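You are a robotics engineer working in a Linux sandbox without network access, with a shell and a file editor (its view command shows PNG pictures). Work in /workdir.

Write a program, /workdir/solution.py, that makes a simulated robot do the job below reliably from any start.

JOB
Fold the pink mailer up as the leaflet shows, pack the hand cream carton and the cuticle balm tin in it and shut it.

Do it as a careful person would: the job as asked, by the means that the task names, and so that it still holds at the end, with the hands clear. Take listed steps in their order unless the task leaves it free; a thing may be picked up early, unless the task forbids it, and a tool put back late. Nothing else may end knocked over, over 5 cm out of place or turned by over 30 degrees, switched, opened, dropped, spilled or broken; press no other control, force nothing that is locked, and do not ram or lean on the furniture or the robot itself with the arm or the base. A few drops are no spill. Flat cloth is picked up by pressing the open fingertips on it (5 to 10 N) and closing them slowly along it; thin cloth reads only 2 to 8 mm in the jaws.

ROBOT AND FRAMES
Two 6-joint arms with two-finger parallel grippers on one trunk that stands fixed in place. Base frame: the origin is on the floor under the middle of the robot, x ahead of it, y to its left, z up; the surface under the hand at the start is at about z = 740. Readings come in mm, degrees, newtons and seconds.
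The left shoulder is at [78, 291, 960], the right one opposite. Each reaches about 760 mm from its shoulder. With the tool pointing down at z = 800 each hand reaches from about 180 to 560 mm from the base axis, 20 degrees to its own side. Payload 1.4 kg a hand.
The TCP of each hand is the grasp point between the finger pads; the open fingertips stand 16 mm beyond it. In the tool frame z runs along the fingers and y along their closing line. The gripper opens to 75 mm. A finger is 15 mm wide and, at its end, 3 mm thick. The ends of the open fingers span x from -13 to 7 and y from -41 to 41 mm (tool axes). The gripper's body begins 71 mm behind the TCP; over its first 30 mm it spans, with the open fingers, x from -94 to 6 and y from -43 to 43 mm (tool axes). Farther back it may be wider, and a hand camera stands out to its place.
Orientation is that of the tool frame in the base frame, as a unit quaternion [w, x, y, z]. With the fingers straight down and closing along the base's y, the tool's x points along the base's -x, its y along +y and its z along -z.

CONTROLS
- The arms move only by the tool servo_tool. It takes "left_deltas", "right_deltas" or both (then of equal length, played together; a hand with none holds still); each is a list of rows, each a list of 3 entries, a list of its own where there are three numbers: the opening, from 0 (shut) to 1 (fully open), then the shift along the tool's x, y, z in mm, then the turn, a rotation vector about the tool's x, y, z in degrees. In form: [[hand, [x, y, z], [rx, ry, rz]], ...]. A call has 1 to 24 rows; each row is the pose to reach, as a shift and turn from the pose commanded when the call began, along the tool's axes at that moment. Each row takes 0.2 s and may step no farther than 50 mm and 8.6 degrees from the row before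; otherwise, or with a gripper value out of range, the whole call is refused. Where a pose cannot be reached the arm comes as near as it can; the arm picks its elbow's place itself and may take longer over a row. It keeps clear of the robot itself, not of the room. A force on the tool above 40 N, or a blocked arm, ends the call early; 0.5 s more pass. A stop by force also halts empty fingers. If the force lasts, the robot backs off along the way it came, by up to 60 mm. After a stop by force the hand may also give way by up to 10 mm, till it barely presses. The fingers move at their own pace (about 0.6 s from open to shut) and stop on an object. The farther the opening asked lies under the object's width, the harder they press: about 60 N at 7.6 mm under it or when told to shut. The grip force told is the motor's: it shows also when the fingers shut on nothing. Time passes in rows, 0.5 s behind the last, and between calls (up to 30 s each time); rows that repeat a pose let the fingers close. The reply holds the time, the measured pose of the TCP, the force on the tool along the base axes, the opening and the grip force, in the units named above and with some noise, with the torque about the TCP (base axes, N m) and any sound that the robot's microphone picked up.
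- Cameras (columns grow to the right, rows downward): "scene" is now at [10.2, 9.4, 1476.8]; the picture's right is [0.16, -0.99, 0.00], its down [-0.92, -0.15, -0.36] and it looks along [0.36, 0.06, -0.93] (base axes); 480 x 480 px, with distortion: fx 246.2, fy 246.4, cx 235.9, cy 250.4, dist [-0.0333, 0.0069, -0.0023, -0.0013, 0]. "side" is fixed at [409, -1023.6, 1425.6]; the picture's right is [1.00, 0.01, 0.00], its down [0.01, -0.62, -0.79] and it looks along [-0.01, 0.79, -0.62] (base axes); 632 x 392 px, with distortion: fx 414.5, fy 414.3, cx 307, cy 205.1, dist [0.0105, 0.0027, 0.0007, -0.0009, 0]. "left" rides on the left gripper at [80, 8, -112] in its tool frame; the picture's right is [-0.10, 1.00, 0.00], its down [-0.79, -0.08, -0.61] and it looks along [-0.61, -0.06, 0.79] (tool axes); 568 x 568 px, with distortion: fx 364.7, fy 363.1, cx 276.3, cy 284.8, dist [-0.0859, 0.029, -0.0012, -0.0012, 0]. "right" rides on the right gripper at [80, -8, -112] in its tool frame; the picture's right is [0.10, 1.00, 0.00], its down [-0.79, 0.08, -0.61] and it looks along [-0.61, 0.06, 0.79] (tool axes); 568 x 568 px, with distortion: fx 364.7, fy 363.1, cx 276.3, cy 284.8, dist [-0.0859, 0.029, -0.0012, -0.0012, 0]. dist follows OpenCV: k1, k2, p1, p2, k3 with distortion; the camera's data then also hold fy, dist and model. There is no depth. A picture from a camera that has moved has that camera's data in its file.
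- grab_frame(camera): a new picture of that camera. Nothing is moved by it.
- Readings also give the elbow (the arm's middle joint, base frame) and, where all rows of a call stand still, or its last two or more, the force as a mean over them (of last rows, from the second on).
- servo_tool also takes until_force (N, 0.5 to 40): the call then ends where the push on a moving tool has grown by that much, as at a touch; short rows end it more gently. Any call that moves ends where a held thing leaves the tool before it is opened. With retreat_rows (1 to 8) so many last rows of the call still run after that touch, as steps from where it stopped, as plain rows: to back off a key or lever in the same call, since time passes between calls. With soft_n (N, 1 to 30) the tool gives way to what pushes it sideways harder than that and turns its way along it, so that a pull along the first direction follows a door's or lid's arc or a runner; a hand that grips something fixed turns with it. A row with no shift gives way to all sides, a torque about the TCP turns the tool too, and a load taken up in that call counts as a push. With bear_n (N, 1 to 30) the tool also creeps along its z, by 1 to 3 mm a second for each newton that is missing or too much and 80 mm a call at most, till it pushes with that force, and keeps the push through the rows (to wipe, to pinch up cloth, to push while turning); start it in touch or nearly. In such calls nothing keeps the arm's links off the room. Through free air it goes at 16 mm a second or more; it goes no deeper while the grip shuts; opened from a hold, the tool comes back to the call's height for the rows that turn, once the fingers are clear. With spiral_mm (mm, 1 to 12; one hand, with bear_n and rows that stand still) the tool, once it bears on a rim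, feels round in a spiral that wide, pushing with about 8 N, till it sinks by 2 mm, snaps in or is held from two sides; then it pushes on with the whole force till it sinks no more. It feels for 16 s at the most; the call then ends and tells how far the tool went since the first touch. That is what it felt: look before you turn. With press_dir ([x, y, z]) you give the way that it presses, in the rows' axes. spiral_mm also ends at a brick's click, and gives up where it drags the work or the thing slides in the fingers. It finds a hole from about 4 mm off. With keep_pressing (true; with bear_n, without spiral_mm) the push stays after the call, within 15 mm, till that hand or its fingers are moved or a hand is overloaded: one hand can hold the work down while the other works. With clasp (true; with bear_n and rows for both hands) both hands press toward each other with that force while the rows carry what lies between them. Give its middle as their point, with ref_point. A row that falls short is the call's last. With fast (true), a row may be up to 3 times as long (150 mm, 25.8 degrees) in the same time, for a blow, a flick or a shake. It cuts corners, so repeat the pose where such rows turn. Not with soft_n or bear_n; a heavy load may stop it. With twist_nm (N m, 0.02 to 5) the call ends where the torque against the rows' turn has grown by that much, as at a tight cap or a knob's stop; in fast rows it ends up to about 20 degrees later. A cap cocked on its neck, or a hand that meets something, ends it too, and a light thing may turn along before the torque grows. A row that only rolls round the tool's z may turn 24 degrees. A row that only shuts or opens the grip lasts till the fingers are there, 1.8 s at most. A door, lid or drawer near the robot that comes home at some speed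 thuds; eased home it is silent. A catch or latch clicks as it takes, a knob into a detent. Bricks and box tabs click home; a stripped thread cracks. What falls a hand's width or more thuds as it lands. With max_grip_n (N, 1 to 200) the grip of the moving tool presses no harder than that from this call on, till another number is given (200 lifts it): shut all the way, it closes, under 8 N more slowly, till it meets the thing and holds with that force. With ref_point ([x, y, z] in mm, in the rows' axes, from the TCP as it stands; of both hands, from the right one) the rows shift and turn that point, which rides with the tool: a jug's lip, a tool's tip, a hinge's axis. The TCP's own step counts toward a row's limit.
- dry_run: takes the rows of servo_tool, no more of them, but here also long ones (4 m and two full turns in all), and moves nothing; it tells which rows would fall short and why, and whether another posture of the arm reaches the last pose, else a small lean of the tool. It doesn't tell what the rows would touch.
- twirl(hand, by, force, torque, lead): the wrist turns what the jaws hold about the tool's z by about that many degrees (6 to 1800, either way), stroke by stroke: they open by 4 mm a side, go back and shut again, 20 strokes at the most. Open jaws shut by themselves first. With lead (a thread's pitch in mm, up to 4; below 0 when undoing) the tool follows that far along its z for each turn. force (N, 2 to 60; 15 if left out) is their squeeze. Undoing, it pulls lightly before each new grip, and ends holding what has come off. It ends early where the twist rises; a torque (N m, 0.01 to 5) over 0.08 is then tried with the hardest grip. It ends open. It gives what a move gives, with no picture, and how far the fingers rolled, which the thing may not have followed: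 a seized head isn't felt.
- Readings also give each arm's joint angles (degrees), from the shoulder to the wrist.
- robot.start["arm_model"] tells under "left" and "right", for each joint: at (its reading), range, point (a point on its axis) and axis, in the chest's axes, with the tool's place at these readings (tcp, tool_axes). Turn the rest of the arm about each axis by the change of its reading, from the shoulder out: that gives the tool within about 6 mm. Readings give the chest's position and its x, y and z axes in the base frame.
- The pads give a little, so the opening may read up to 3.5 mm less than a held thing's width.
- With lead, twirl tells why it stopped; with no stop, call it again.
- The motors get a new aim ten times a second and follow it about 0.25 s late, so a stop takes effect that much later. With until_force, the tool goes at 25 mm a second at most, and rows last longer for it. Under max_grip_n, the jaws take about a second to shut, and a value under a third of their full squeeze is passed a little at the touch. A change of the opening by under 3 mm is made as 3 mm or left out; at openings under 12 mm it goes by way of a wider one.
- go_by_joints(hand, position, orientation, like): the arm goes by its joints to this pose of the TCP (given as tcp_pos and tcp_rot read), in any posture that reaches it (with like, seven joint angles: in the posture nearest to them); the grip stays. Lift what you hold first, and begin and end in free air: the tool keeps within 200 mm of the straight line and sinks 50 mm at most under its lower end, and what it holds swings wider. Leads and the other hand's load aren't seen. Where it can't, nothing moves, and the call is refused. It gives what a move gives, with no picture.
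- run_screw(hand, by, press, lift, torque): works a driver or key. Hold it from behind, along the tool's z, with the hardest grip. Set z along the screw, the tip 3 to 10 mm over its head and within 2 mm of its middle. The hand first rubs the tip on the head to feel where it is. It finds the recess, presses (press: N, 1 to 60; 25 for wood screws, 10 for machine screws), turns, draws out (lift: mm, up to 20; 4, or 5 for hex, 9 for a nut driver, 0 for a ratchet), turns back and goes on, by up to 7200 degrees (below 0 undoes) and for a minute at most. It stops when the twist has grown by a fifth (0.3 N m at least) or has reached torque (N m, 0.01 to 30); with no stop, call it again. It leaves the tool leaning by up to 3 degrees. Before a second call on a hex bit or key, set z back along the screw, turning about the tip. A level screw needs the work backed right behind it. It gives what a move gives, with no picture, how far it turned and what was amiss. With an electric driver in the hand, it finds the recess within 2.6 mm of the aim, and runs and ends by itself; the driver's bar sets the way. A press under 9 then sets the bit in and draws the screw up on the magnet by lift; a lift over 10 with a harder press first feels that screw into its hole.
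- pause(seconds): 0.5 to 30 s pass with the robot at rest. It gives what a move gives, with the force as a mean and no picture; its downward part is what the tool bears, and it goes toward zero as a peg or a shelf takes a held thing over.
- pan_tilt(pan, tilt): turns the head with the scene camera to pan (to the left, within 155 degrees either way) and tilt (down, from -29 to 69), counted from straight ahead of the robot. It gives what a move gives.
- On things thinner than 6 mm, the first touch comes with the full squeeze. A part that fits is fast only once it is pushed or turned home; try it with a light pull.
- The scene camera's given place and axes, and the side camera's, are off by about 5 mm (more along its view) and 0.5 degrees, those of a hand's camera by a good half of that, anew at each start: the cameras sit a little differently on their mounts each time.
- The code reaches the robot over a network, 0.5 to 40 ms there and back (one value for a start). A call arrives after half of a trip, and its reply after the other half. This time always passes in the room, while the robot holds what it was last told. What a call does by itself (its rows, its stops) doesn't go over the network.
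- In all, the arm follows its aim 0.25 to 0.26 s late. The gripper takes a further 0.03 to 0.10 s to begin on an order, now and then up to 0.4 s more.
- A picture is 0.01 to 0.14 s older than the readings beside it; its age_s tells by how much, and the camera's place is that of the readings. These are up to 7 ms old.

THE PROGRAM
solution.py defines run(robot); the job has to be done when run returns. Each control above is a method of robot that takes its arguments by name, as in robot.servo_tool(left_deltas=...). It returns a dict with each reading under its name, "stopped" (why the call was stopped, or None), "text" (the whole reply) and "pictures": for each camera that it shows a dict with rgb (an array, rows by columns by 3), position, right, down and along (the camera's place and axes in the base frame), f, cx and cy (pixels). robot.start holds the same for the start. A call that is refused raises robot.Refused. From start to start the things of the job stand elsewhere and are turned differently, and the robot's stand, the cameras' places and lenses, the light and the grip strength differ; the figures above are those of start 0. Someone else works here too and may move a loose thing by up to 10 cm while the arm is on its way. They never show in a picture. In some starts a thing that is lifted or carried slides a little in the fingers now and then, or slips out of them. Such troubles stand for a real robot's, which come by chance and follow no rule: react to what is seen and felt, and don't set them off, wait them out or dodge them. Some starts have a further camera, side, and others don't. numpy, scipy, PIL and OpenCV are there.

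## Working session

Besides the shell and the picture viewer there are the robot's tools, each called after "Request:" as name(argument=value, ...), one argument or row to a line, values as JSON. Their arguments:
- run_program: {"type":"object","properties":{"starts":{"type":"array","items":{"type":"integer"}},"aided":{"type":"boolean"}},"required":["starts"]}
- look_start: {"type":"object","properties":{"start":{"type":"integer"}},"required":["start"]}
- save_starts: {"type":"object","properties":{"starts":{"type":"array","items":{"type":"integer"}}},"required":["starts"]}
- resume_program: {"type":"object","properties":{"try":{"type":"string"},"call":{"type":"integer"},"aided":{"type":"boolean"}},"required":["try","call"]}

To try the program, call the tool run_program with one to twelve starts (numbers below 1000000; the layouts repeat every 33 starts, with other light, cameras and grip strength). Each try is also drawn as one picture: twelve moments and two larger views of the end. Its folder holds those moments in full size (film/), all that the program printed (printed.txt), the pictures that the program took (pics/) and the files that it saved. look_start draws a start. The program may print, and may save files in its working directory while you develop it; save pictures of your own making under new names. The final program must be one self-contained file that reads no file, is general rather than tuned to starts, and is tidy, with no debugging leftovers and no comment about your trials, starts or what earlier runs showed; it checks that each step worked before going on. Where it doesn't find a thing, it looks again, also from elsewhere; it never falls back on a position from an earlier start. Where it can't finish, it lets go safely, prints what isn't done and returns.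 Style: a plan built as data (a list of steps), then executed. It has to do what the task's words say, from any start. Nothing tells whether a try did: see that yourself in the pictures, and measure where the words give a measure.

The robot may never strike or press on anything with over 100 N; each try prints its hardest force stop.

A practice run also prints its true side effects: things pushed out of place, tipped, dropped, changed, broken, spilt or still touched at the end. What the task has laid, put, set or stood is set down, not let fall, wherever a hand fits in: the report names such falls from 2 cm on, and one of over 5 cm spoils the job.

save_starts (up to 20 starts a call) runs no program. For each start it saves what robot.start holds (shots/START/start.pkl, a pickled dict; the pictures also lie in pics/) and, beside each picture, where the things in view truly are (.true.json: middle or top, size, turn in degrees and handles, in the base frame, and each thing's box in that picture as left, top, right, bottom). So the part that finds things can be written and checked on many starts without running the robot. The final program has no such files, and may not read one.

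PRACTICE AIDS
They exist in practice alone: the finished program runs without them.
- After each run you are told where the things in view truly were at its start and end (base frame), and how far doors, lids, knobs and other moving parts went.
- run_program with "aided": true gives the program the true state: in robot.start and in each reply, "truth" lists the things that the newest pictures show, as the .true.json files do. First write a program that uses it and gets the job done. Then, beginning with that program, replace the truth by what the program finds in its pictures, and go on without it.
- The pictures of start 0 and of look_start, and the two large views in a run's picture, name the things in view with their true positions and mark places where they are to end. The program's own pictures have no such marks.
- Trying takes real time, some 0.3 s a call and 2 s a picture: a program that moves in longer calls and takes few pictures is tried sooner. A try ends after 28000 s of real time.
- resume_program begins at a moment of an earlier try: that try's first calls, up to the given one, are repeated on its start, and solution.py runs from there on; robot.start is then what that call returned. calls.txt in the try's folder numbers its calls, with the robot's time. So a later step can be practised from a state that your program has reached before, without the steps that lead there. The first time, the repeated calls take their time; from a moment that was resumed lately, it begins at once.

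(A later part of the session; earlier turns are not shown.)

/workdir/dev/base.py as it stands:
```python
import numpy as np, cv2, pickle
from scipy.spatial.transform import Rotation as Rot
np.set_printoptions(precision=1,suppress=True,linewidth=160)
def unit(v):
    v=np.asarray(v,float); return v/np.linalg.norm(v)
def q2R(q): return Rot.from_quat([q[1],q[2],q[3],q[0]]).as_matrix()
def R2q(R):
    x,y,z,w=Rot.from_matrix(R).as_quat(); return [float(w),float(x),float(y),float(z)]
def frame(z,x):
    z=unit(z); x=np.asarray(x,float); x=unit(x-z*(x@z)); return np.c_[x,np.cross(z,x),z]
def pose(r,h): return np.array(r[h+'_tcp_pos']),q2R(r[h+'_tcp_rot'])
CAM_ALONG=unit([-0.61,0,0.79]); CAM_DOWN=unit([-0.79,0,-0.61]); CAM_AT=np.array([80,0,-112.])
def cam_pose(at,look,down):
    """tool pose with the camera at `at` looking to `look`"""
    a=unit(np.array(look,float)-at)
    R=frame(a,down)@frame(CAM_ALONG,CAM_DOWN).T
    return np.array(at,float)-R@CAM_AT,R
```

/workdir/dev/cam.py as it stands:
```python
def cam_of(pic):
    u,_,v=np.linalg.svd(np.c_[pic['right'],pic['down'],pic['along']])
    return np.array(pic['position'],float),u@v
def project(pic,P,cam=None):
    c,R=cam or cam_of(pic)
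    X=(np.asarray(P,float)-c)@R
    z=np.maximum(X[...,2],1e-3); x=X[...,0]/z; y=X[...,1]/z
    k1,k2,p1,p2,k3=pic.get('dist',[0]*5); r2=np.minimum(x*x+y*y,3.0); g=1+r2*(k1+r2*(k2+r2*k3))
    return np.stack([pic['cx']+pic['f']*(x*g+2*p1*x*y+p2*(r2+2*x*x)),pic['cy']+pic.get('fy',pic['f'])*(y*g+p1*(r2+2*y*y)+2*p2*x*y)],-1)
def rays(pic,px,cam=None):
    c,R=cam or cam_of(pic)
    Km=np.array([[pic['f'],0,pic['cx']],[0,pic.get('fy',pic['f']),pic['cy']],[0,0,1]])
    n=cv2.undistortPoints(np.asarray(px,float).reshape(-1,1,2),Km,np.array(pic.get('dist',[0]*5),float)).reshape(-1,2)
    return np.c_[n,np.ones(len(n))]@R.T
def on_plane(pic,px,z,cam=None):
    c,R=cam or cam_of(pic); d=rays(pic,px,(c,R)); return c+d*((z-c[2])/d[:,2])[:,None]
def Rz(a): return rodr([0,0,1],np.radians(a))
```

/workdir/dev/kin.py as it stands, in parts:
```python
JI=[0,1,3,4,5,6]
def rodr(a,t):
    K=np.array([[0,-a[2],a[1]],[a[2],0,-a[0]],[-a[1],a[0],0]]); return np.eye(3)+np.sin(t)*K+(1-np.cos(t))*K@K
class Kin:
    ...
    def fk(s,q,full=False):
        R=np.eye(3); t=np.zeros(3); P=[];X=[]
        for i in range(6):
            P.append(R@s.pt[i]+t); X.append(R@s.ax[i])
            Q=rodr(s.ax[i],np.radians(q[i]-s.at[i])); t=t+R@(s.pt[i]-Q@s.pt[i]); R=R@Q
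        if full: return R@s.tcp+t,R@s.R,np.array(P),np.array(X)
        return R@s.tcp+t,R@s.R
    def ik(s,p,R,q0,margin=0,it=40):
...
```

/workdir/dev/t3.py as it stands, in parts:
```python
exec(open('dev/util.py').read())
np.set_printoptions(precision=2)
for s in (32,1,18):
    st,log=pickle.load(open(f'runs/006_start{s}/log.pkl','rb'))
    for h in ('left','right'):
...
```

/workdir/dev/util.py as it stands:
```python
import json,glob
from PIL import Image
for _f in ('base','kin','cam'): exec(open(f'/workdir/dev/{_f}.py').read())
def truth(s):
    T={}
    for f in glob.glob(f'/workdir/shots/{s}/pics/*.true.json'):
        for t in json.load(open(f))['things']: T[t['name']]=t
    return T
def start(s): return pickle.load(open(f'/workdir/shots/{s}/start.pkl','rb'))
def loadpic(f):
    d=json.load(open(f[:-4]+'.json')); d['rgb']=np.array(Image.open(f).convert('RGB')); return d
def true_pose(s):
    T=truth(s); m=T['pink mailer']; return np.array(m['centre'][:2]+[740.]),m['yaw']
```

```bash
cd /workdir; cat > dev/flat.py <<'E'
def arc(cx,cy,r,a0,a1,n=6): return [(cx+r*np.cos(a),cy+r*np.sin(a)) for a in np.radians(np.linspace(a0,a1,n))]
HALF=arc(0,-119,10,90,0,5)+[(90,-119),(90,-117),(119,-117),(142,-104),(142,-60),(142,-58),(156.3,-58),(156.3,-54),(223,-51.5),(223,51.5),(156.3,54),(156.3,58),(142,58),(142,104),(119,117),(90,117),(90,121),(100,125),(115,136),(127,151),(136,170),(136,203),(82,221),(78,229)]+arc(58,265,20,0,90)+[(0,285)]
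SLOTS=[[(su*84.5,v0),(su*84.5,v0+24),(su*88.5,v0+24),(su*88.5,v0)][::su] for su in (1,-1) for v0 in (-41,17)]
def edge_samples(loops,step=4,trim=2):
    P=[];N=[]
    for L in loops:
        L=np.array(L,float)
        for a,b in zip(L,np.roll(L,-1,0)):
            l=np.linalg.norm(b-a)
            if l<2*trim+1: continue
            t=(b-a)/l
            for s in np.linspace(trim,l-trim,max(1,int((l-2*trim)/step)+1)): P.append(a+t*s); N.append([t[1],-t[0]])
    return np.array(P),np.array(N)
def outline(): return HALF[:-1]+[(-u,v) for u,v in HALF[::-1][1:-1]]
def pinkness(rgb):
    f=rgb.astype(np.float32); return (f[...,0]+f[...,2]-2*f[...,1])/(f.sum(-1)+150)
def sample(img,px): return cv2.remap(img,px[...,0].astype(np.float32),px[...,1].astype(np.float32),cv2.INTER_LINEAR,borderValue=np.nan)
def find_edges(pic,S,V,cam,P,N,reach):
    a=project(pic,P,cam); n=project(pic,P+N,cam)-a
    t=project(pic,P+np.cross([0,0,1],N),cam)-a; t/=np.linalg.norm(t,axis=1)[:,None]+1e-9
    m=np.c_[t[:,1],-t[:,0]]; m*=np.sign((m*n).sum(1))[:,None]
    s=np.arange(-reach-2,reach+2.1,.5); px=a[:,None]+m[:,None]*s[None,:,None]
    prof=sample(S,px); val=sample(V,px)
    g=np.nan_to_num(prof[:,:-6]-prof[:,6:]); g=g*(np.nan_to_num(val[:,6:])>.35*np.nan_to_num(val[:,:-6]))
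    k=np.clip(g.argmax(1),1,g.shape[1]-2); i=np.arange(len(k)); g0,g1,g2=g[i,k-1],g[i,k],g[i,k+1]
    off=s[k+3]+.5*np.clip(.5*(g0-g2)/np.minimum(g0-2*g1+g2,-1e-6),-1,1)
    ok=(g1>.035)&(((P-cam[0])@cam[1])[:,2]>30)
    return a+m*off[:,None],m,ok
def refine_cam(pic,cam,P,N,reaches=(30,20,12,6,3,3)):
    S=cv2.GaussianBlur(pinkness(pic['rgb']),(0,0),.8); V=pic['rgb'].astype(np.float32).mean(-1)
    for reach in reaches:
        e,m,ok=find_edges(pic,S,V,cam,P,N,reach)
        for _ in range(4):
            def res(x): return ((project(pic,P[ok],(cam[0]+x[:3],Rot.from_rotvec(x[3:]/300).as_matrix()@cam[1]))-e[ok])*m[ok]).sum(1)
            r=res(np.zeros(6)); J=np.array([(res(d*.01)-r)/.01 for d in np.eye(6)]).T
            w=1/(1+(r/(reach/5))**2); H=J.T@(J*w[:,None]); x=-np.linalg.solve(H+np.eye(6)*reach**2*.01,J.T@(w*r))
            cam=(cam[0]+x[:3],Rot.from_rotvec(x[3:]/300).as_matrix()@cam[1])
    return cam,int((np.abs(r)<1.2).sum()),int(ok.sum()),np.median(np.abs(r)),H
E
cat > dev/t4.py <<'E'
exec(open('dev/util.py').read()); exec(open('dev/flat.py').read())
P,N=edge_samples([outline()]+[s for s in SLOTS]); 
U,V=np.meshgrid(np.arange(-10,240,.25),np.arange(300,-135,-.25)); G=np.stack([U,V,0*U+3],-1)
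out=[]; ims=[]
for s in (32,1,18):
    st,log=pickle.load(open(f'runs/006_start{s}/log.pkl','rb')); c,a=true_pose(s)
    Pw=np.c_[P,0*P[:,0]+3]@Rz(a).T+c; Nw=np.c_[N,0*P[:,0]]@Rz(a).T
    for h,cmd,r,pic in log:
        if pic is None: continue
        c0=cam_of(pic); cam,n,nn,med,H=refine_cam(pic,c0,Pw,Nw)
        out.append((s,h,r,c0,cam,n,nn,med,H))
        if s==32: print(h,n,nn,'%.2f'%med,cam[0]-c0[0],np.degrees(Rot.from_matrix(cam[1]@c0[1].T).as_rotvec()))
        if n>100 and n>.6*nn:
          for m in (1,-1):
            W=(G*[m,1,1])@Rz(a).T+c; px=project(pic,W,cam); im=sample(pic['rgb'].astype(np.float32),px)
            d=W-cam[0]; dist=np.linalg.norm(d,axis=-1)
            bad=(dist>330)|(-d[...,2]/dist<.65)|(px[...,1]>330)|(px[...,0]<1)|(px[...,1]<1)|(px[...,0]>566)|(np.nan_to_num(im).sum(-1)<240)
            im=np.nan_to_num(im); im[bad]=0; ims.append(im.astype(np.uint8)) if (~bad).mean()>.15 and len(ims)<150 else 0
pickle.dump(out,open('dev/pnp.pkl','wb'))
m=np.zeros(ims[0].shape,np.float32); w=np.zeros(m.shape[:2],np.float32)
for im in ims: m+=im; w+=im[...,0]>0
m=(m/np.maximum(w,1)[...,None]).astype(np.uint8); Image.fromarray(m).save('dev/avg2.png')
for L in [outline()]+SLOTS: cv2.polylines(m,[np.int32((np.array(L)-[-10,300])*[4,-4]*8)],True,(0,0,255),1,shift=3)
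Image.fromarray(m).rotate(-90,expand=True).save('v.png')
E
time python3 dev/t4.py | head -30
```

```text
left 127 145 0.20 [-2.  -0.6 -3.6] [ 2.7 -1.2  0.6]
left 192 220 0.26 [-4.7 -3.  -1.4] [ 2.8 -1.  -0.5]
left 140 167 0.27 [ 1.6 -0.1  6.9] [ 2.6 -1.8 -0.1]
left 185 211 0.29 [-0.7  0.3  4.1] [ 2.4 -1.5 -0.2]
left 228 281 0.31 [-2.7 -0.9  0.7] [ 2.6 -1.5 -1. ]
left 189 230 0.33 [-4.6 -1.9  1.8] [ 2.9 -1.3 -0.4]
left 131 175 0.40 [-2.6 -7.6 -1.2] [ 1.6 -0.1 -1.4]
left 196 239 0.34 [ -2.9 -12.5  -3.7] [ 2.3 -0.5 -0.6]
left 257 267 0.26 [-2.3 -2.4 -3.9] [ 2.6 -1.1 -0.4]
left 138 174 0.38 [ 1.4 -0.5  3.5] [ 2.8 -1.5 -0.4]
left 193 219 0.29 [-3.2 -2.5 -0.6] [ 2.7 -0.8 -0.9]
left 158 184 0.41 [-10.2  -3.9  -4.9] [ 2.  -0.6 -2. ]
left 183 225 0.28 [-3.9 -2.6 -3.4] [ 2.7 -0.9  0.5]
left 220 265 0.42 [-5.  -7.7 -4. ] [ 2.5 -0.8 -1.4]
left 231 261 0.34 [-4.2 -3.8 -2.4] [ 2.6 -0.9 -0.9]
left 139 174 0.41 [-2.4 -9.9 -3.8] [ 2.1 -0.1 -0.6]
left 152 195 0.33 [-4.3 -7.9 -3.2] [ 2.8 -0.6 -0.5]
left 203 247 0.31 [-4.6 -9.6 -1.7] [ 2.6 -0.5 -1.6]
left 133 166 0.31 [-1.4 -7.3 -3.3] [ 1.9 -0.  -1. ]
left 220 253 0.31 [-3.5 -2.2 -3.4] [ 2.8 -1.2 -0.3]
left 194 237 0.37 [-4.  -8.  -4.2] [ 2.8 -0.9 -0.9]
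left 139 173 0.33 [-4.  -7.4 -4.7] [ 2.1 -0.7 -1.4]
left 259 276 0.34 [-3.  -4.1 -4.9] [ 2.6 -1.  -0.6]
left 217 275 0.30 [-2.6 -0.9  1.3] [ 2.7 -1.5 -0.2]
left 305 338 0.24 [-1.9 -5.4 -5.6] [ 2.6 -0.9  0.5]
left 144 185 0.36 [-5.2 -6.5 -3.5] [ 2.4 -0.4 -1.4]
right 188 206 0.24 [ 2.8 11.9 -3.1] [ 1.  -2.3  3.4]
right 191 207 0.20 [ 3.4  9.3 -3.9] [-1.1 -0.8  3.4]
right 232 261 0.19 [ 5.6 10.7  1.8] [-1.1 -2.4  3.4]
right 165 208 0.36 [ 2.4  9.3 -9.6] [ 0.1 -0.3  3.6]
real	1m32.243s
user	1m30.341s
sys	0m2.871s
```

View /workdir/v.png

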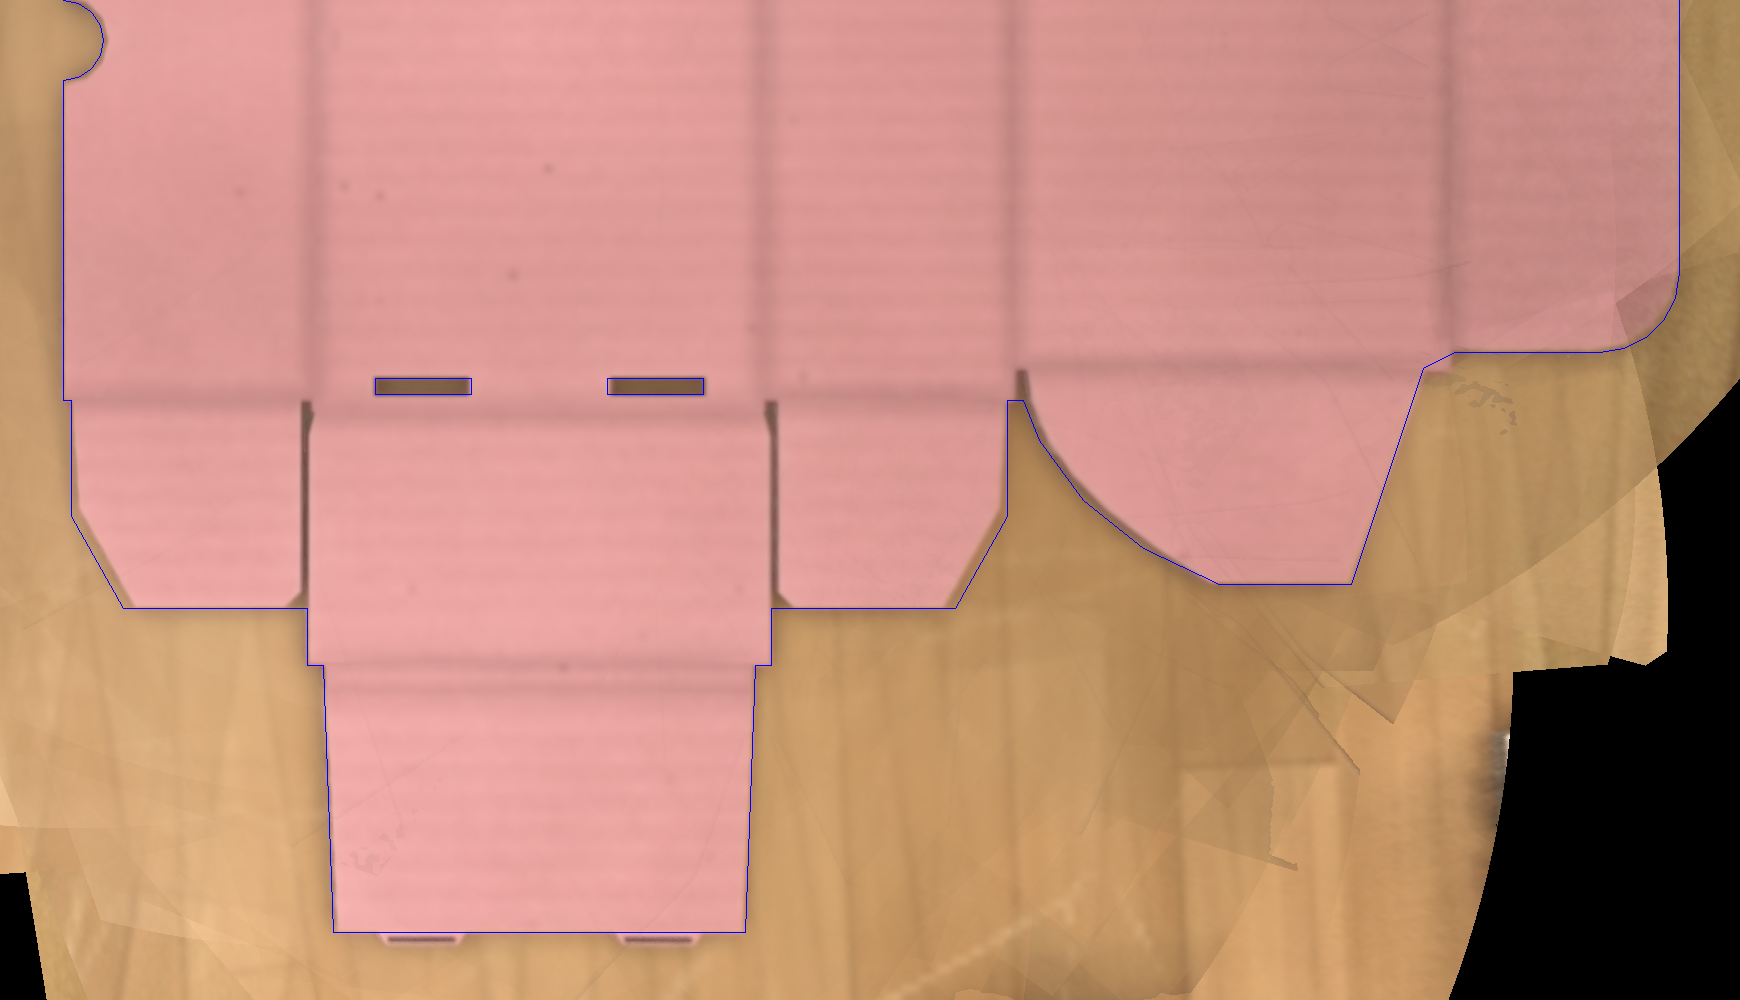

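```bash
cd /workdir; python3 - <<'E'
import re
s=open('dev/flat.py').read()
new="HALF=arc(0,-119,10,90,0,5)+[(90,-119),(90,-117),(118,-115.3),(142,-101.7),(142,-63.5),(138.5,-60),(138.5,-58),(156.3,-58),(156.3,-54),(223,-51.5),(223,51.5),(156.3,54),(156.3,58),(138.5,58),(138.5,60),(142,63.5),(142,101.7),(118,115.3),(90,117),(90,122.5),(100,126.2),(114.2,137),(125.7,151.2),(136,169.5),(136,203),(82.7,220.8),(82.7,227.5),(78,229)]+arc(58,265,20,0,90)+[(0,285)]"
s=re.sub(r'^HALF=.*$',new,s,flags=re.M); open('dev/flat.py','w').write(s)
s=open('dev/t4.py').read()
s=s[:s.index("        if s==32")]+"pickle.dump(out,open('dev/pnp.pkl','wb'))\n"
open('dev/t4.py','w').write(s)
E
python3 dev/t4.py
cat > dev/t5.py <<'E'
exec(open('dev/util.py').read())
from scipy.optimize import least_squares
np.set_printoptions(precision=2)
out=pickle.load(open('dev/pnp.pkl','rb'))
def grav(K,q):
    p,R,P,X=K.fk(q,True)
    ms=[(1,(P[1]+P[2])/2,1.3),(2,(P[2]+P[3])/2,1.0),(3,P[4],.45),(4,P[5],.4),(5,p+R@[-40,0,-90],.7)]
    return np.array([sum(np.cross(c-P[j],[0,0,-9.81e-3*m])@X[j] for k,c,m in ms if k>=j) for j in range(6)])
def fit(model,verbose=True):
  for s in (32,1,18):
    st=start(s); c,a=true_pose(s)
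    Ks={h:Kin(st,h) for h in ('left','right')}
    rows=[]
    for ss,h,r,c0,cam,n,nn,med,H in out:
        if ss!=s or n<100 or n<.7*nn: continue
        K=Ks[h]; p,R=pose(r,h); q,_=K.ik(p,R,np.array(r[h+'_joint angles'])[JI]); 
        rows.append((h,q,R.T@(c0[0]-p),R.T@c0[1],cam,np.linalg.cholesky(H).T,grav(K,q)))
    NP=30
    def res(x,raw=False):
        o=[]
        for h,q,cp,cR,cam,L,g in rows:
            y=x[3:3+NP] if h=='left' else x[3+NP:]
            dq=y[:6]+y[12:18]*g*model[0]+y[18:24]*np.tanh(g/.1)*model[1]
            p,R=Ks[h].fk(q+dq); Rb=Rot.from_rotvec(np.radians(y[27:30])*model[2]).as_matrix(); p=Rb@(p-Ks[h].pt[0])+Ks[h].pt[0]+y[24:27]*model[2]; R=Rb@R
            P=p+R@(cp+y[6:9]); Rc=R@Rot.from_rotvec(np.radians(y[9:12])).as_matrix()@cR
            Q=Rz(x[2]); P=Q@(P-c)+c+[x[0],x[1],0]; Rc=Q@Rc
            e=np.r_[P-cam[0],300*Rot.from_matrix(Rc@cam[1].T).as_rotvec()]
            if raw:
                t=-cR.T@cp; o.append(np.r_[P+Rc@t-cam[0]-cam[1]@t,np.degrees(e[3:]/300)])
            else: 
                t=-cR.T@cp; o.append(np.r_[(P+Rc@t-cam[0]-cam[1]@t)/.7,np.degrees(e[3:]/300)/.2])
        if raw: return np.array(o)
        sig=np.r_[.4,.4,.3,np.tile(np.r_[[3]*6,[3]*3,[.4]*3,[1]*6,[1]*6,[3]*3,[1]*3],2)]
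        return np.r_[np.ravel(o),x/sig]
    x=least_squares(res,np.zeros(3+2*NP),loss='soft_l1',max_nfev=12).x
    e=res(x,True); print(model,s,len(rows),'rms',np.sqrt((e**2).mean(0)))
    if verbose:
        for y in (x[3:3+NP],x[3+NP:]): print('   off',y[:6],'cam',y[6:12],'\n     g',y[12:18],'play',y[18:24],'base',y[24:] if model[2] else '')
fit((0,0,0)); fit((1,1,0)); fit((1,1,1))
E
python3 dev/t5.py
```

```text
(0, 0, 0) 32 52 rms [1.07 1.18 1.28 0.26 0.18 0.17]
   off [ 0.34  0.22 -0.23  0.42  2.45 -0.74] cam [ 4.19 -1.44 -0.89 -0.33  0.29  0.15] 
     g [ 0. -0.  0.  0. -0.  0.] play [-0.  0. -0.  0. -0. -0.] base 
   off [ 0.6   0.27  0.1  -1.42 -0.23 -2.34] cam [-7.08  1.46  5.31 -0.33 -0.05 -1.17] 
     g [0. 0. 0. 0. 0. 0.] play [0. 0. 0. 0. 0. 0.] base 
(0, 0, 0) 1 52 rms [0.98 1.31 1.28 0.2  0.2  0.22]
   off [ 0.08 -0.03  0.59 -0.23 -0.33  0.24] cam [-1.17 -1.3  -3.43  0.03  0.1   0.05] 
     g [ 0.  0. -0.  0.  0.  0.] play [ 0.  0. -0.  0.  0. -0.] base 
   off [-1.51  0.49  0.2   2.   -1.24  0.63] cam [ 1.86  0.52 -3.67 -0.21  0.16 -0.02] 
     g [0. 0. 0. 0. 0. 0.] play [0. 0. 0. 0. 0. 0.] base 
(0, 0, 0) 18 52 rms [0.92 1.17 1.04 0.21 0.14 0.2 ]
   off [-0.51  0.38 -0.24  1.64  0.96 -2.02] cam [ 0.49 -0.61  1.2  -0.14 -0.03  0.06] 
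     g [-0.  0.  0.  0. -0.  0.] play [ 0. -0.  0.  0.  0. -0.] base 
   off [ 0.34  0.05  0.33 -0.67 -0.54  1.71] cam [ 0.22  3.12 -3.2  -0.08  0.32 -0.06] 
     g [0. 0. 0. 0. 0. 0.] play [0. 0. 0. 0. 0. 0.] base 
(1, 1, 0) 32 52 rms [1.61 2.7  1.79 0.38 0.25 0.18]
   off [ 0.88  0.04 -0.23  0.01  2.3  -0.06] cam [ 1.93 -0.22  0.11 -0.34  0.44  0.66] 
     g [ 0.    0.    0.04  0.31  0.11 -0.01] play [-0.    0.04 -0.22  0.07  0.1  -0.08] base 
   off [ 0.32  0.4   0.01 -1.4  -0.14 -1.6 ] cam [-2.46  0.26  0.63 -0.3  -0.39 -1.67] 
     g [ 0.    0.01 -0.02 -0.27 -0.09  0.01] play [ 0.    0.38  0.01  0.01 -0.17  0.11] base 
(1, 1, 0) 1 52 rms [0.85 1.19 1.21 0.21 0.13 0.21]
   off [ 0.04 -0.73  0.32 -0.33 -0.28  0.28] cam [-1.15 -1.26 -2.55  0.05  0.09  0.03] 
     g [-0.    0.06  0.06  0.31 -0.42  0.07] play [ 0.   -0.08  0.04  0.07  0.02  1.05] base 
   off [-1.5   0.3   0.52  1.43 -1.33  0.55] cam [ 1.87  0.5  -2.66 -0.2   0.17 -0.02] 
     g [ 0.    0.01 -0.1   0.25 -1.81 -0.02] play [-0.    0.03  0.06  0.63  0.54 -0.16] base 
(1, 1, 0) 18 52 rms [0.82 1.18 0.87 0.19 0.13 0.18]
   off [-0.33  0.58 -1.37  1.07  0.93 -2.08] cam [ 0.38 -0.52  1.53 -0.18 -0.09  0.07] 
     g [ 0.   -0.02  0.23  0.19  0.52  0.04] play [ 0.    0.15 -0.46  0.63 -0.13  0.38] base 
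   off [ 0.19 -0.95  0.3  -0.65 -0.56  1.9 ] cam [ 0.49  2.84 -1.96 -0.02  0.24 -0.19] 
     g [-0.    0.06  0.06  0.29 -0.74  0.02] play [-0.   -0.1   0.09 -0.21  0.31  0.2 ] base 
(1, 1, 1) 32 52 rms [1.12 1.81 0.75 0.2  0.2  0.16]
   off [ 0.43  0.03 -0.22  0.07  2.06 -0.32] cam [ 2.55 -0.03  0.08 -0.4   0.4   0.49] 
     g [-0.    0.01  0.04  0.39  0.23 -0.02] play [ 0.    0.03 -0.2   0.12  0.02 -0.18] base [ 0.56 -0.89 -0.04  0.34 -0.31 -0.39]
   off [ 0.04  0.29  0.16 -1.75 -0.97 -1.5 ] cam [-4.59  0.46  1.21 -0.38 -0.35 -1.57] 
     g [ 0.    0.    0.02 -0.14 -0.19 -0.01] play [ 0.    0.26  0.15  0.2  -0.03 -0.05] base [ 0.15  0.35 -0.53 -0.76 -0.68  0.03]
(1, 1, 1) 1 52 rms [0.78 0.99 0.44 0.13 0.09 0.13]
   off [-0.01  0.52  0.04 -0.23 -0.75  0.53] cam [-1.41 -0.64 -2.04  0.06  0.04  0.02] 
     g [-0.    0.04  0.09  0.33  0.64  0.07] play [-0.    0.08  0.01  0.12  0.09  0.9 ] base [ 5.03  3.27 -0.71 -0.15 -1.41  0.  ]
   off [-0.87  0.84  0.42  1.45 -2.17  1.07] cam [ 1.69 -0.19 -2.32 -0.17  0.12  0.03] 
     g [-0.    0.01 -0.06  0.22 -0.96  0.01] play [-0.    0.12  0.08  0.66  0.48  0.12] base [ 9.15  0.22 -0.59 -0.24 -1.27 -0.11]
(1, 1, 1) 18 52 rms [0.76 1.04 0.56 0.14 0.13 0.16]
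   off [ 0.27 -0.04 -0.26  1.2   0.58 -1.89] cam [ 0.17 -0.26  1.54 -0.16 -0.08 -0.02] 
     g [0.   0.05 0.07 0.35 1.24 0.07] play [ 0.   -0.01  0.02  0.46 -0.15  0.86] base [ 6.56 -1.04 -2.07  0.11 -0.8  -0.03]
   off [-0.19 -0.11 -0.4  -0.79 -0.94  1.63] cam [ 0.26  3.77 -1.59 -0.04  0.25  0.36] 
     g [ 0.    0.06  0.18  0.24 -0.27  0.02] play [-0.   -0.01 -0.04 -0.07  0.35  0.21] base [-1.81 -1.97  0.5   0.09 -0.86 -0.02]
```

```bash
cd /workdir; cat > dev/arm.py <<'E'
TABLE=740.
TIP=np.array([0,0,16.])
FRICTION=np.array([.24,.8,.5,.35,.42,.42]); BIAS=np.array([0,0,-.1,0,0,0])
def rv2R(v): 
    n=np.linalg.norm(v); return rodr(v/n,n) if n>1e-12 else np.eye(3)
def R2rv(R): return Rot.from_matrix(R).as_rotvec()
def skew(a): return np.array([[0,-a[2],a[1]],[a[2],0,-a[0]],[-a[1],a[0],0]])
# calibration vector: joint offsets, sag per Nm, play, base shift, base tilt, camera shift, camera turn
CAL_MEAN=np.r_[np.zeros(6),0,.04,.06,.28,.28,0,0,.05,.05,.2,.2,0,np.zeros(12)]
CAL_SIGMA=np.r_[.8,.6,.6,1.5,1.5,1.5, 1e-3,.03,.05,.15,.15,1e-3, 1e-3,.05,.05,.2,.2,.2, 2,2,2,.4,.6,.1, 2.5,2.5,2.5,.3,.3,.3]
class Arm(Kin):
    def __init__(s,start,h):
        super().__init__(start,h); s.h=h; s.cal=CAL_MEAN.copy(); s.side=1 if h=='left' else -1
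    def gravity(s,p,R,P,X):
        C=np.array([(P[1]+P[2])/2,(P[2]+P[3])/2,P[4],P[5],p+R@[-40,0,-90]]); m=np.array([1.3,1.0,.45,.4,.7]); g=np.zeros(6)
        for j in range(1,6):
            d=m[j-1:]@(C[j-1:]-P[j]); g[j]=9.81e-3*(d[0]*X[j,1]-d[1]*X[j,0])
        return g
    def true_fk(s,q,full=False):
        g=s.gravity(*s.fk(q,True)); c=s.cal; t=np.tanh(g/.1)
        p,R,P,X=s.fk(q+c[:6]+c[6:12]*g+c[12:18]*t,True); B=rv2R(np.radians(c[21:24])); o=s.pt[0]
        p=B@(p-o)+o+c[18:21]
        if full: return p,B@R,(P-o)@B.T+o+c[18:21],X@B.T,g,t
        return p,B@R
    def true_ik(s,p,R,q0,margin=0):
        q,e=s.ik(p,R,q0)
        for _ in range(2):
            p0,R0=s.fk(q); p1,R1=s.true_fk(q); R2=R@R1.T@R0
            q,e=s.ik(p+p0-p1,R2,q,margin)
        return q,e
    def joints(s,r):
        return s.ik(*pose(r,s.h),np.array(r[s.h+'_joint angles'])[JI],margin=-5)[0]
    def mount(s,r,pic):
        p,R=pose(r,s.h); c,C=cam_of(pic); return R.T@(c-p),R.T@C
    def camera(s,q,mount,jac=False):
        p,R,P,X,g,t=s.true_fk(q,True); c=p+R@(mount[0]+s.cal[24:27]); C=R@rv2R(np.radians(s.cal[27:30]))@mount[1]
        if not jac: return c,C
        k=np.pi/180; Jq=np.r_[np.cross(X,c-P).T,300*X.T]*k; Z=np.zeros((3,3))
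        return c,C,np.c_[Jq,Jq*g,Jq*t,np.r_[np.eye(3),Z],np.r_[-skew(c-s.pt[0]),300*np.eye(3)]*k,np.r_[R,Z],np.r_[Z,300*k*R]]
def calibrate(arms,views,poses,pose_sigma=(20,20,5)):
    """views: (hand,q,mount,camera pose in the blank's frame,information,index of the blank's pose); poses: [x,y,yaw] each"""
    names=list(arms); n=len(CAL_MEAN); poses=np.array(poses,float); p0=poses.copy(); N=2*n+poses.size
    for it in range(5):
        A=np.diag(1/np.r_[CAL_SIGMA,CAL_SIGMA,np.tile(pose_sigma,len(poses))]**2)
        b=-A@np.r_[arms[names[0]].cal-CAL_MEAN,arms[names[1]].cal-CAL_MEAN,(poses-p0).ravel()]; errs=[]
        for h,q,mount,cam,H,k in views:
            a=arms[h]; c,C,Jc=a.camera(q,mount,True); Q=Rz(poses[k,2]); cm=Q@cam[0]+[*poses[k,:2],TABLE]; Cm=Q@cam[1]
            e=np.r_[c-cm,300*R2rv(C@Cm.T)]; J=np.zeros((6,N)); i=names.index(h)*n; J[:,i:i+n]=Jc
            i=2*n+3*k; J[0,i]=J[1,i+1]=-1; J[:,i+2]=-np.r_[np.cross([0,0,1],Q@cam[0]),0,0,300]*np.pi/180
            Q6=np.kron(np.eye(2),Q); Jq=Jc[:,:6]*[.1,.05,.05,.1,.15,.15]
            W=np.linalg.inv(Q6@np.linalg.inv(H+1e-3*np.eye(6))@Q6.T*2+Jq@Jq.T+np.eye(6)*.1)
            W=W/(1+(e@W@e/20 if it>1 else 0)); A+=J.T@W@J; b-=J.T@W@e
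            t=-mount[1].T@(mount[0]-TIP); errs.append(np.r_[c+C@t-cm-Cm@t,np.degrees(e[3:]/300)])
        x=np.linalg.solve(A,b)
        for i,h in enumerate(names): arms[h].cal=arms[h].cal+x[i*n:i*n+n]
        poses+=x[2*n:].reshape(-1,3)
    return poses,np.array(errs)
E
cat > dev/t5.py <<'E'
exec(open('dev/util.py').read()); exec(open('dev/flat.py').read()); exec(open('dev/arm.py').read())
np.set_printoptions(precision=2)
out=pickle.load(open('dev/pnp.pkl','rb'))
for s in (32,1,18):
    st=start(s); c,a=true_pose(s); arms={h:Arm(st,h) for h in ('left','right')}; Q=Rz(a).T; Q6=np.kron(np.eye(2),Q); views=[]
    for ss,h,r,c0,cam,n,nn,med,H in out:
        if ss!=s or n<100 or n<.7*nn: continue
        p,R=pose(r,h); views.append((h,arms[h].joints(r),(R.T@(c0[0]-p),R.T@c0[1]),(Q@(cam[0]-c),Q@cam[1]),Q6@H@Q6.T,0))
    poses,e=calibrate(arms,views,[[c[0],c[1],a]])
    print(s,poses-[c[0],c[1],a],'rms',np.sqrt((e**2).mean(0)),'max',np.abs(e).max(0))
    for h in arms: y=arms[h].cal; print('   off',y[:6],'cam',y[24:],'\n     g',y[6:12],'play',y[12:18],'base',y[18:24])
    pickle.dump(({h:arms[h].cal for h in arms},poses[0]),open(f'dev/cal{s}.pkl','wb'))
    if s==32: print(e[26:40])
E
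python3 dev/t5.py
```

```text
32 [[0.9  4.89 0.3 ]] rms [0.83 0.89 0.46 0.13 0.1  0.15] max [3.3  1.62 1.35 0.32 0.26 0.54]
   off [ 0.04 -0.06 -0.1   0.16  2.11 -1.01] cam [ 3.65 -1.34 -0.69 -0.35  0.21  0.09] 
     g [0.   0.03 0.04 0.24 0.31 0.  ] play [0.   0.05 0.05 0.2  0.14 0.01] base [ 0.1  -2.88 -1.45 -0.04 -0.57 -0.  ]
   off [ 0.2   0.65 -0.14 -1.34 -0.93 -3.3 ] cam [-6.61  2.69  7.05 -0.41 -0.17 -0.2 ] 
     g [ 0.    0.03  0.04  0.21  0.29 -0.  ] play [ 0.    0.05  0.05  0.16  0.12 -0.04] base [-0.11  2.84 -0.38 -0.08 -1.36  0.  ]
[[ 0.93 -1.04  0.41 -0.13  0.01 -0.12]
 [-0.54  1.26  0.16 -0.07  0.03  0.17]
 [ 0.21 -1.09 -0.33  0.06  0.04 -0.07]
 [ 1.28 -1.03  0.01 -0.01  0.09 -0.08]
 [ 0.13 -1.14 -0.62  0.22 -0.01 -0.17]
 [-0.31 -1.49 -0.   -0.02 -0.02 -0.04]
 [ 0.52 -0.42 -0.04  0.07  0.02  0.05]
 [-0.46  0.71  0.33 -0.02  0.09  0.15]
 [-0.86  0.71 -0.3  -0.07  0.09  0.14]
 [ 1.27 -1.28 -0.19 -0.09  0.05 -0.12]
 [-1.01  1.36 -0.33  0.09  0.01  0.06]
 [-0.45  0.41 -0.49  0.29 -0.18 -0.1 ]
 [-1.02  0.79 -0.63  0.19 -0.23 -0.06]
 [ 1.39 -1.17  0.77  0.07  0.15 -0.  ]]
1 [[-6.27 -2.71 -0.23]] rms [0.84 1.03 0.44 0.12 0.09 0.14] max [2.43 2.04 1.27 0.5  0.23 0.36]
   off [ 0.32  0.1   0.14 -0.21 -0.82  0.65] cam [-1.6  -0.64 -2.01  0.02  0.05 -0.01] 
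     g [0.   0.05 0.08 0.3  0.28 0.  ] play [0.   0.05 0.05 0.17 0.12 0.09] base [-0.84  1.85 -0.95  0.11 -1.14 -0.  ]
   off [-1.18  0.59  0.08  1.69 -2.18  1.05] cam [ 1.5  -0.05 -2.53 -0.14  0.13  0.04] 
     g [0.   0.02 0.05 0.24 0.24 0.  ] play [0.   0.05 0.05 0.33 0.18 0.04] base [ 0.9  -1.82 -1.06 -0.34 -1.19 -0.02]
18 [[-2.5   4.74  0.76]] rms [0.84 1.06 0.61 0.14 0.12 0.17] max [2.03 2.96 1.64 0.55 0.4  0.42]
   off [-0.37 -0.08 -0.35  1.23  0.62 -1.73] cam [ 0.28 -0.26  1.81 -0.2  -0.12  0.08] 
     g [0.   0.04 0.09 0.3  0.3  0.  ] play [0.   0.05 0.05 0.35 0.09 0.06] base [ 0.56  0.66 -1.08  0.19 -0.6   0.01]
   off [ 0.46 -0.13  0.07 -1.13 -0.92  1.94] cam [ 0.14  2.86 -1.56 -0.03  0.26 -0.01] 
     g [0.   0.04 0.08 0.24 0.24 0.  ] play [0.   0.05 0.05 0.18 0.19 0.06] base [-0.54 -0.71  1.07 -0.01 -0.66  0.01]
```

```bash
cd /workdir; python3 - <<'E'
s=open('dev/arm.py').read()
s=s.replace("CAL_MEAN=np.r_[np.zeros(6),0,.04,.06,.28,.28,0,0,.05,.05,.2,.2,0,np.zeros(12)]","CAL_MEAN=np.r_[np.zeros(6),0,.04,.06,.27,.27,0,.12,.05,.05,.22,.15,.05,0,0,0,0,-.5,0,np.zeros(6)]")
s=s.replace("1e-3,.05,.05,.2,.2,.2, 2,2,2,.4,.6,.1, 2.5,2.5,2.5,.3,.3,.3]",".07,.05,.05,.15,.15,.15, 1.5,1.5,1.5,.3,.7,.05, 3.5,2.5,4,.3,.3,.3]")
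s=s.replace("def true_fk(s,q,full=False):","def true_fk(s,q,full=False,lag=0):").replace("t=np.tanh(g/.1)","t=np.tanh(g/.1); t[0]=-lag")
s=s.replace("p,R,P,X,g,t=s.true_fk(q,True)","p,R,P,X,g,t=s.true_fk(q[:6],True,q[6])")
open('dev/arm.py','w').write(s)
s=open('dev/t4.py').read()
s=s.replace("out.append((s,h,r,","r['cmd']=cmd; out.append((s,h,r,"); open('dev/t4.py','w').write(s)
s=open('dev/t5.py').read()
s=s.replace("views.append((h,arms[h].joints(r),","q=arms[h].joints(r); qc=arms[h].ik(*r['cmd'],q)[0]; views.append((h,np.r_[q,np.clip((qc-q)[0]/.15,-1,1)],").replace("    if s==32: print(e[26:40])\n","")
open('dev/t5.py','w').write(s)
E
python3 dev/t4.py; python3 dev/t5.py
cat > dev/mot.py <<'E'
HANDS=('left','right')
def slerp(R0,R1,f): return R0@rv2R(f*R2rv(R0.T@R1))
class Bot:
    def __init__(s,robot):
        s.rb=robot; s.r=dict(robot.start); s.arm={h:Arm(robot.start,h) for h in HANDS}; s.calls=0
        s.cmd={h:pose(s.r,h) for h in HANDS}; s.g={h:min(1,s.r[h+'_gripper_width']/75) for h in HANDS}
        s.qd={h:s.q(h) for h in HANDS}; s.qc=dict(s.qd); s.dir={h:np.zeros(6) for h in HANDS}; s.goal={h:s.tip(h) for h in HANDS}
    def call(s,name,**kw):
        r=getattr(s.rb,name)(**kw); s.calls+=1; s.r.update(r); return r
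    def q(s,h): return s.arm[h].joints(s.r)
    def q7(s,h):
        q=s.q(h); return np.r_[q,np.clip((s.qc[h]-q)[0]/.15,-1,1)]
    def tip(s,h):
        q=s.q7(h); p,R=s.arm[h].true_fk(q[:6],lag=q[6]); return p+R@TIP,R
    def solve(s,h,p,R,q0=None):
        return s.arm[h].true_ik(np.asarray(p,float)-R@TIP,R,s.qd[h] if q0 is None else q0,1.5)
    def jump(s,h,p,R):
        q,e=s.solve(h,p,R); assert e<1,('jump',h,p,q,e)
        c=s.arm[h].fk(q); like=np.zeros(7); like[JI]=q
        s.call('go_by_joints',hand=h,position=c[0].tolist(),orientation=R2q(c[1]),like=like.tolist())
        s.cmd[h]=c; s.qd[h]=q; s.qc[h]=q; s.dir[h]=np.zeros(6); s.goal[h]=(np.array(p,float),R)
    def dense(s,h,ways,step):
        p0,R0=s.goal[h]; g0=s.g[h]; out=[]
        for w in ways:
            p=np.array(w[0],float); R=w[1] if len(w)>1 and w[1] is not None else R0; g=w[2] if len(w)>2 and w[2] is not None else g0
            n=int(max(1,np.ceil(np.linalg.norm(p-p0)/step-1e-6),np.ceil(np.degrees(np.linalg.norm(R2rv(R0.T@R)))/min(6,step/3))))
            out.append([(p0+(p-p0)*f,slerp(R0,R,f),g0+(g-g0)*f) for f in np.arange(1,n+1)/n]); p0,R0,g0=p,R,g
        return out
    def move(s,step=30,**ways):
        legs={h:s.dense(h,w,step) for h,w in ways.items()}
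        rows={h:[x for l in L for x in l] for h,L in legs.items()}; n=max(map(len,rows.values()))
        if len(rows)==2 and len(legs['left'])==len(legs['right']):
            rows={h:[] for h in HANDS}
            for a,b in zip(legs['left'],legs['right']):
                m=max(len(a),len(b))
                for h,l in (('left',a),('right',b)): rows[h]+=[l[int(np.ceil((i+1)*len(l)/m))-1] for i in range(m)]
            n=len(rows['left'])
        Q={}
        for h in rows:
            Q[h]=[]
            for p,R,g in rows[h]+[rows[h][-1]]*(n-len(rows[h])):
                q,e=s.solve(h,p,R)
                if e>1: print('UNREACHABLE',h,p,q,e)
                s.dir[h]=np.clip(s.dir[h]+(q-s.qd[h])/.25,-1,1); s.qd[h]=q; s.goal[h]=(p,R); s.g[h]=g
                Q[h].append((q+BIAS+(FRICTION+[.12,0,0,0,0,0])*s.dir[h],g))
        s.send(Q)
    def send(s,Q,**kw):
        n=len(next(iter(Q.values())))
        for i in range(0,n,24):
            args={}
            for h in Q:
                p0,R0=s.cmd[h]; args[h+'_deltas']=[]
                for q,g in Q[h][i:i+24]:
                    p,R=s.cmd[h]=s.arm[h].fk(q); s.qc[h]=q
                    args[h+'_deltas'].append([float(g),(R0.T@(p-p0)).tolist(),np.degrees(R2rv(R0.T@R)).tolist()])
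            r=s.call('servo_tool',**args,**kw)
            odd=[l for l in r['text'].split('\n') if not l.startswith(('t:','left_','right_','chest','head','left joints','right joints'))]
            if odd or r['stopped']: print('  !!',s.calls,odd,r['stopped'])
    def settle(s,*hands,tol=1.2,tries=4):
        for _ in range(tries):
            Q={}
            for h in hands:
                if np.linalg.norm(s.tip(h)[0]-s.goal[h][0])<tol: continue
                q=s.q7(h); e=s.qd[h]-q[:6]; e[0]+=q[6]*s.arm[h].cal[12]; lag=s.qc[h]-q[:6]-BIAS
                new=np.where(e*lag>0,np.maximum(np.abs(lag),.7*FRICTION)*np.sign(e),.8*FRICTION*np.sign(e))+q[:6]+e+BIAS
                big=np.abs(e)>[.08,.1,.12,.2,.2,.4]
                s.dir[h]=np.where(big,np.sign(e),s.dir[h]); Q[h]=[(np.where(big,new,s.qc[h]),s.g[h])]
            if not Q: return
            s.send(Q)
    def grab(s,cam): return s.call('grab_frame',camera=cam)['pictures'][cam]
E
cat > dev/dbg.py <<'E'
import os,glob,time
def save(B,tag,**extra):
    d={k:v for k,v in B.__dict__.items() if k not in('rb','arm','r')}; d['arm']={h:a.__dict__ for h,a in B.arm.items()}; d['extra']=extra
    pickle.dump(d,open(f'state_{tag}.pkl','wb')); print('SAVED',tag,'call',B.calls)
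def load(robot,path):
    d=pickle.load(open('/workdir/runs/'+path,'rb')); B=Bot.__new__(Bot); arms=d.pop('arm'); ex=d.pop('extra'); B.__dict__.update(d); B.rb=robot; B.r=dict(robot.start); B.arm={}
    for h in arms: B.arm[h]=Arm.__new__(Arm); B.arm[h].__dict__.update(arms[h])
    return B,ex
class F:
    def __init__(s,pose): s.o=np.array([pose[0],pose[1],TABLE]); s.Q=Rz(pose[2])
    def P(s,*p): return s.o+s.Q@np.array(p,float)
    def R(s,z,x): return s.Q@frame(z,x)
    def inv(s,p): return s.Q.T@(p-s.o)
def show(B,f,tag='',hands=HANDS):
    print(B.calls,tag,*[f"{h[0]} at {f.inv(B.tip(h)[0])} err {f.Q.T@(B.tip(h)[0]-B.goal[h][0])} F {f.Q.T@B.r[h+'_wrist_force']} w {B.r[h+'_gripper_width']}" for h in hands])
def angles(B,*cams):
    T={}
    for cam in cams or ('side',):
        B.grab(cam)
        for t in B.r.get('truth',[]): T[t['name']]=t
    m=T.get('pink mailer',{}); print(B.calls,'  TRUE',m.get('centre'),m.get('yaw'),m.get('tilt'),{n[12:].replace('right ','R').replace('left ','L'):round(t['now']) for n,t in T.items() if 'now' in t and abs(t['now'])>.5})
E
cat > mk.sh <<'E'
#!/bin/bash
cd /workdir; cat dev/base.py dev/kin.py dev/cam.py dev/flat.py dev/arm.py dev/mot.py dev/dbg.py "$@" > solution.py; python3 -c "import ast;ast.parse(open('solution.py').read())"
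E
chmod +x mk.sh
cat > dev/e1.py <<'E'
def sd(a): return np.sin(np.radians(a))
def cd(a): return np.cos(np.radians(a))
def run(robot):
    B=Bot(robot); cal,bp=pickle.load(open('/workdir/dev/cal32.pkl','rb')); f=F(bp)
    for h in HANDS: B.arm[h].cal=cal[h]
    RL=f.R([.5,0,-1],[-1,-.3,0]); t=8
    RR=f.R([0,sd(t),-cd(t)],[1,0,0])
    B.jump('right',f.P(45,-135,120),RR); B.jump('left',f.P(-70,0,120),RL)
    B.move(left=[(f.P(-70,0,15),RL,0)],right=[(f.P(45,-135,15),RR,1)]); show(B,f)
    B.settle(*HANDS); show(B,f)
    for z in (5,0,-5,-10,-15): B.move(left=[(f.P(-70,0,z),)]); show(B,f,z,['left'])
    # lifting finger = the one farther from the box
    off=RR[:,1]*37.5*np.sign(RR[:,1]@f.Q[:,1])
    fp=lambda v,z:f.P(45,v,z)+off
    for z in (10,4,0,-3): B.move(right=[(fp(-130,z),)]); show(B,f,(z,f.inv(B.tip('right')[0]-off)),['right'])
    save(B,'a',bp=bp)
    for v in (-122,-116,-110): B.move(right=[(fp(v,-3),)],step=4); show(B,f,(v,f.inv(B.tip('right')[0]-off)),['right'])
    angles(B,'right')
    for v,z in ((-109,5),(-108,12),(-104,20),(-95,30)): B.move(right=[(fp(v,z),)],step=4); show(B,f,(v,f.inv(B.tip('right')[0]-off)),['right']); angles(B,'right')
    angles(B,'side','left')
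    save(B,'b',bp=bp)
E
./mk.sh dev/e1.py
```

```text
32 [[0.91 4.8  0.32]] rms [0.68 0.51 0.45 0.12 0.1  0.12] max [2.84 1.35 1.22 0.32 0.26 0.48]
   off [ 0.09  0.13 -0.16  0.15  2.09 -0.96] cam [ 3.6  -1.33 -0.93 -0.34  0.21  0.08] 
     g [ 0.    0.02  0.04  0.21  0.31 -0.  ] play [0.12 0.05 0.05 0.22 0.15 0.05] base [ 0.05 -2.73 -1.4  -0.04 -0.65 -0.  ]
   off [ 0.19  0.73 -0.11 -1.38 -0.94 -3.32] cam [-6.59  2.68  7.39 -0.42 -0.17 -0.21] 
     g [ 0.    0.03  0.04  0.21  0.28 -0.  ] play [0.15 0.06 0.05 0.18 0.17 0.04] base [-0.05  2.71 -0.05 -0.02 -1.45  0.  ]
1 [[-5.88 -3.39 -0.32]] rms [0.62 0.66 0.45 0.12 0.09 0.1 ] max [1.89 1.38 1.28 0.46 0.22 0.24]
   off [ 0.35  0.29 -0.01 -0.16 -0.82  0.64] cam [-1.9  -0.63 -2.18  0.02  0.02 -0.01] 
     g [0.   0.04 0.08 0.28 0.28 0.  ] play [0.17 0.05 0.05 0.17 0.13 0.07] base [-0.55  1.84 -1.22  0.08 -1.19 -0.  ]
   off [-1.32  0.67  0.05  1.73 -2.18  1.02] cam [ 1.31 -0.01 -2.37 -0.15  0.11  0.04] 
     g [0.   0.02 0.06 0.24 0.25 0.  ] play [0.12 0.05 0.05 0.31 0.16 0.07] base [ 0.59 -1.82 -1.03 -0.3  -1.26 -0.01]
18 [[-2.45  4.79  0.78]] rms [0.79 0.61 0.61 0.14 0.12 0.15] max [2.44 2.28 1.67 0.56 0.4  0.31]
   off [-0.37  0.19 -0.46  1.28  0.63 -1.72] cam [ 0.12 -0.26  1.62 -0.19 -0.14  0.08] 
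     g [0.   0.03 0.09 0.3  0.29 0.  ] play [0.16 0.05 0.05 0.32 0.14 0.05] base [ 0.32  0.76 -1.25  0.13 -0.74  0.  ]
   off [ 0.47 -0.15  0.06 -1.13 -0.9   1.94] cam [ 0.15  2.89 -1.68 -0.03  0.26 -0.01] 
     g [0.   0.04 0.08 0.24 0.26 0.  ] play [0.1  0.05 0.05 0.21 0.17 0.08] base [-0.31 -0.78  0.87 -0.02 -0.63  0.  ]
```

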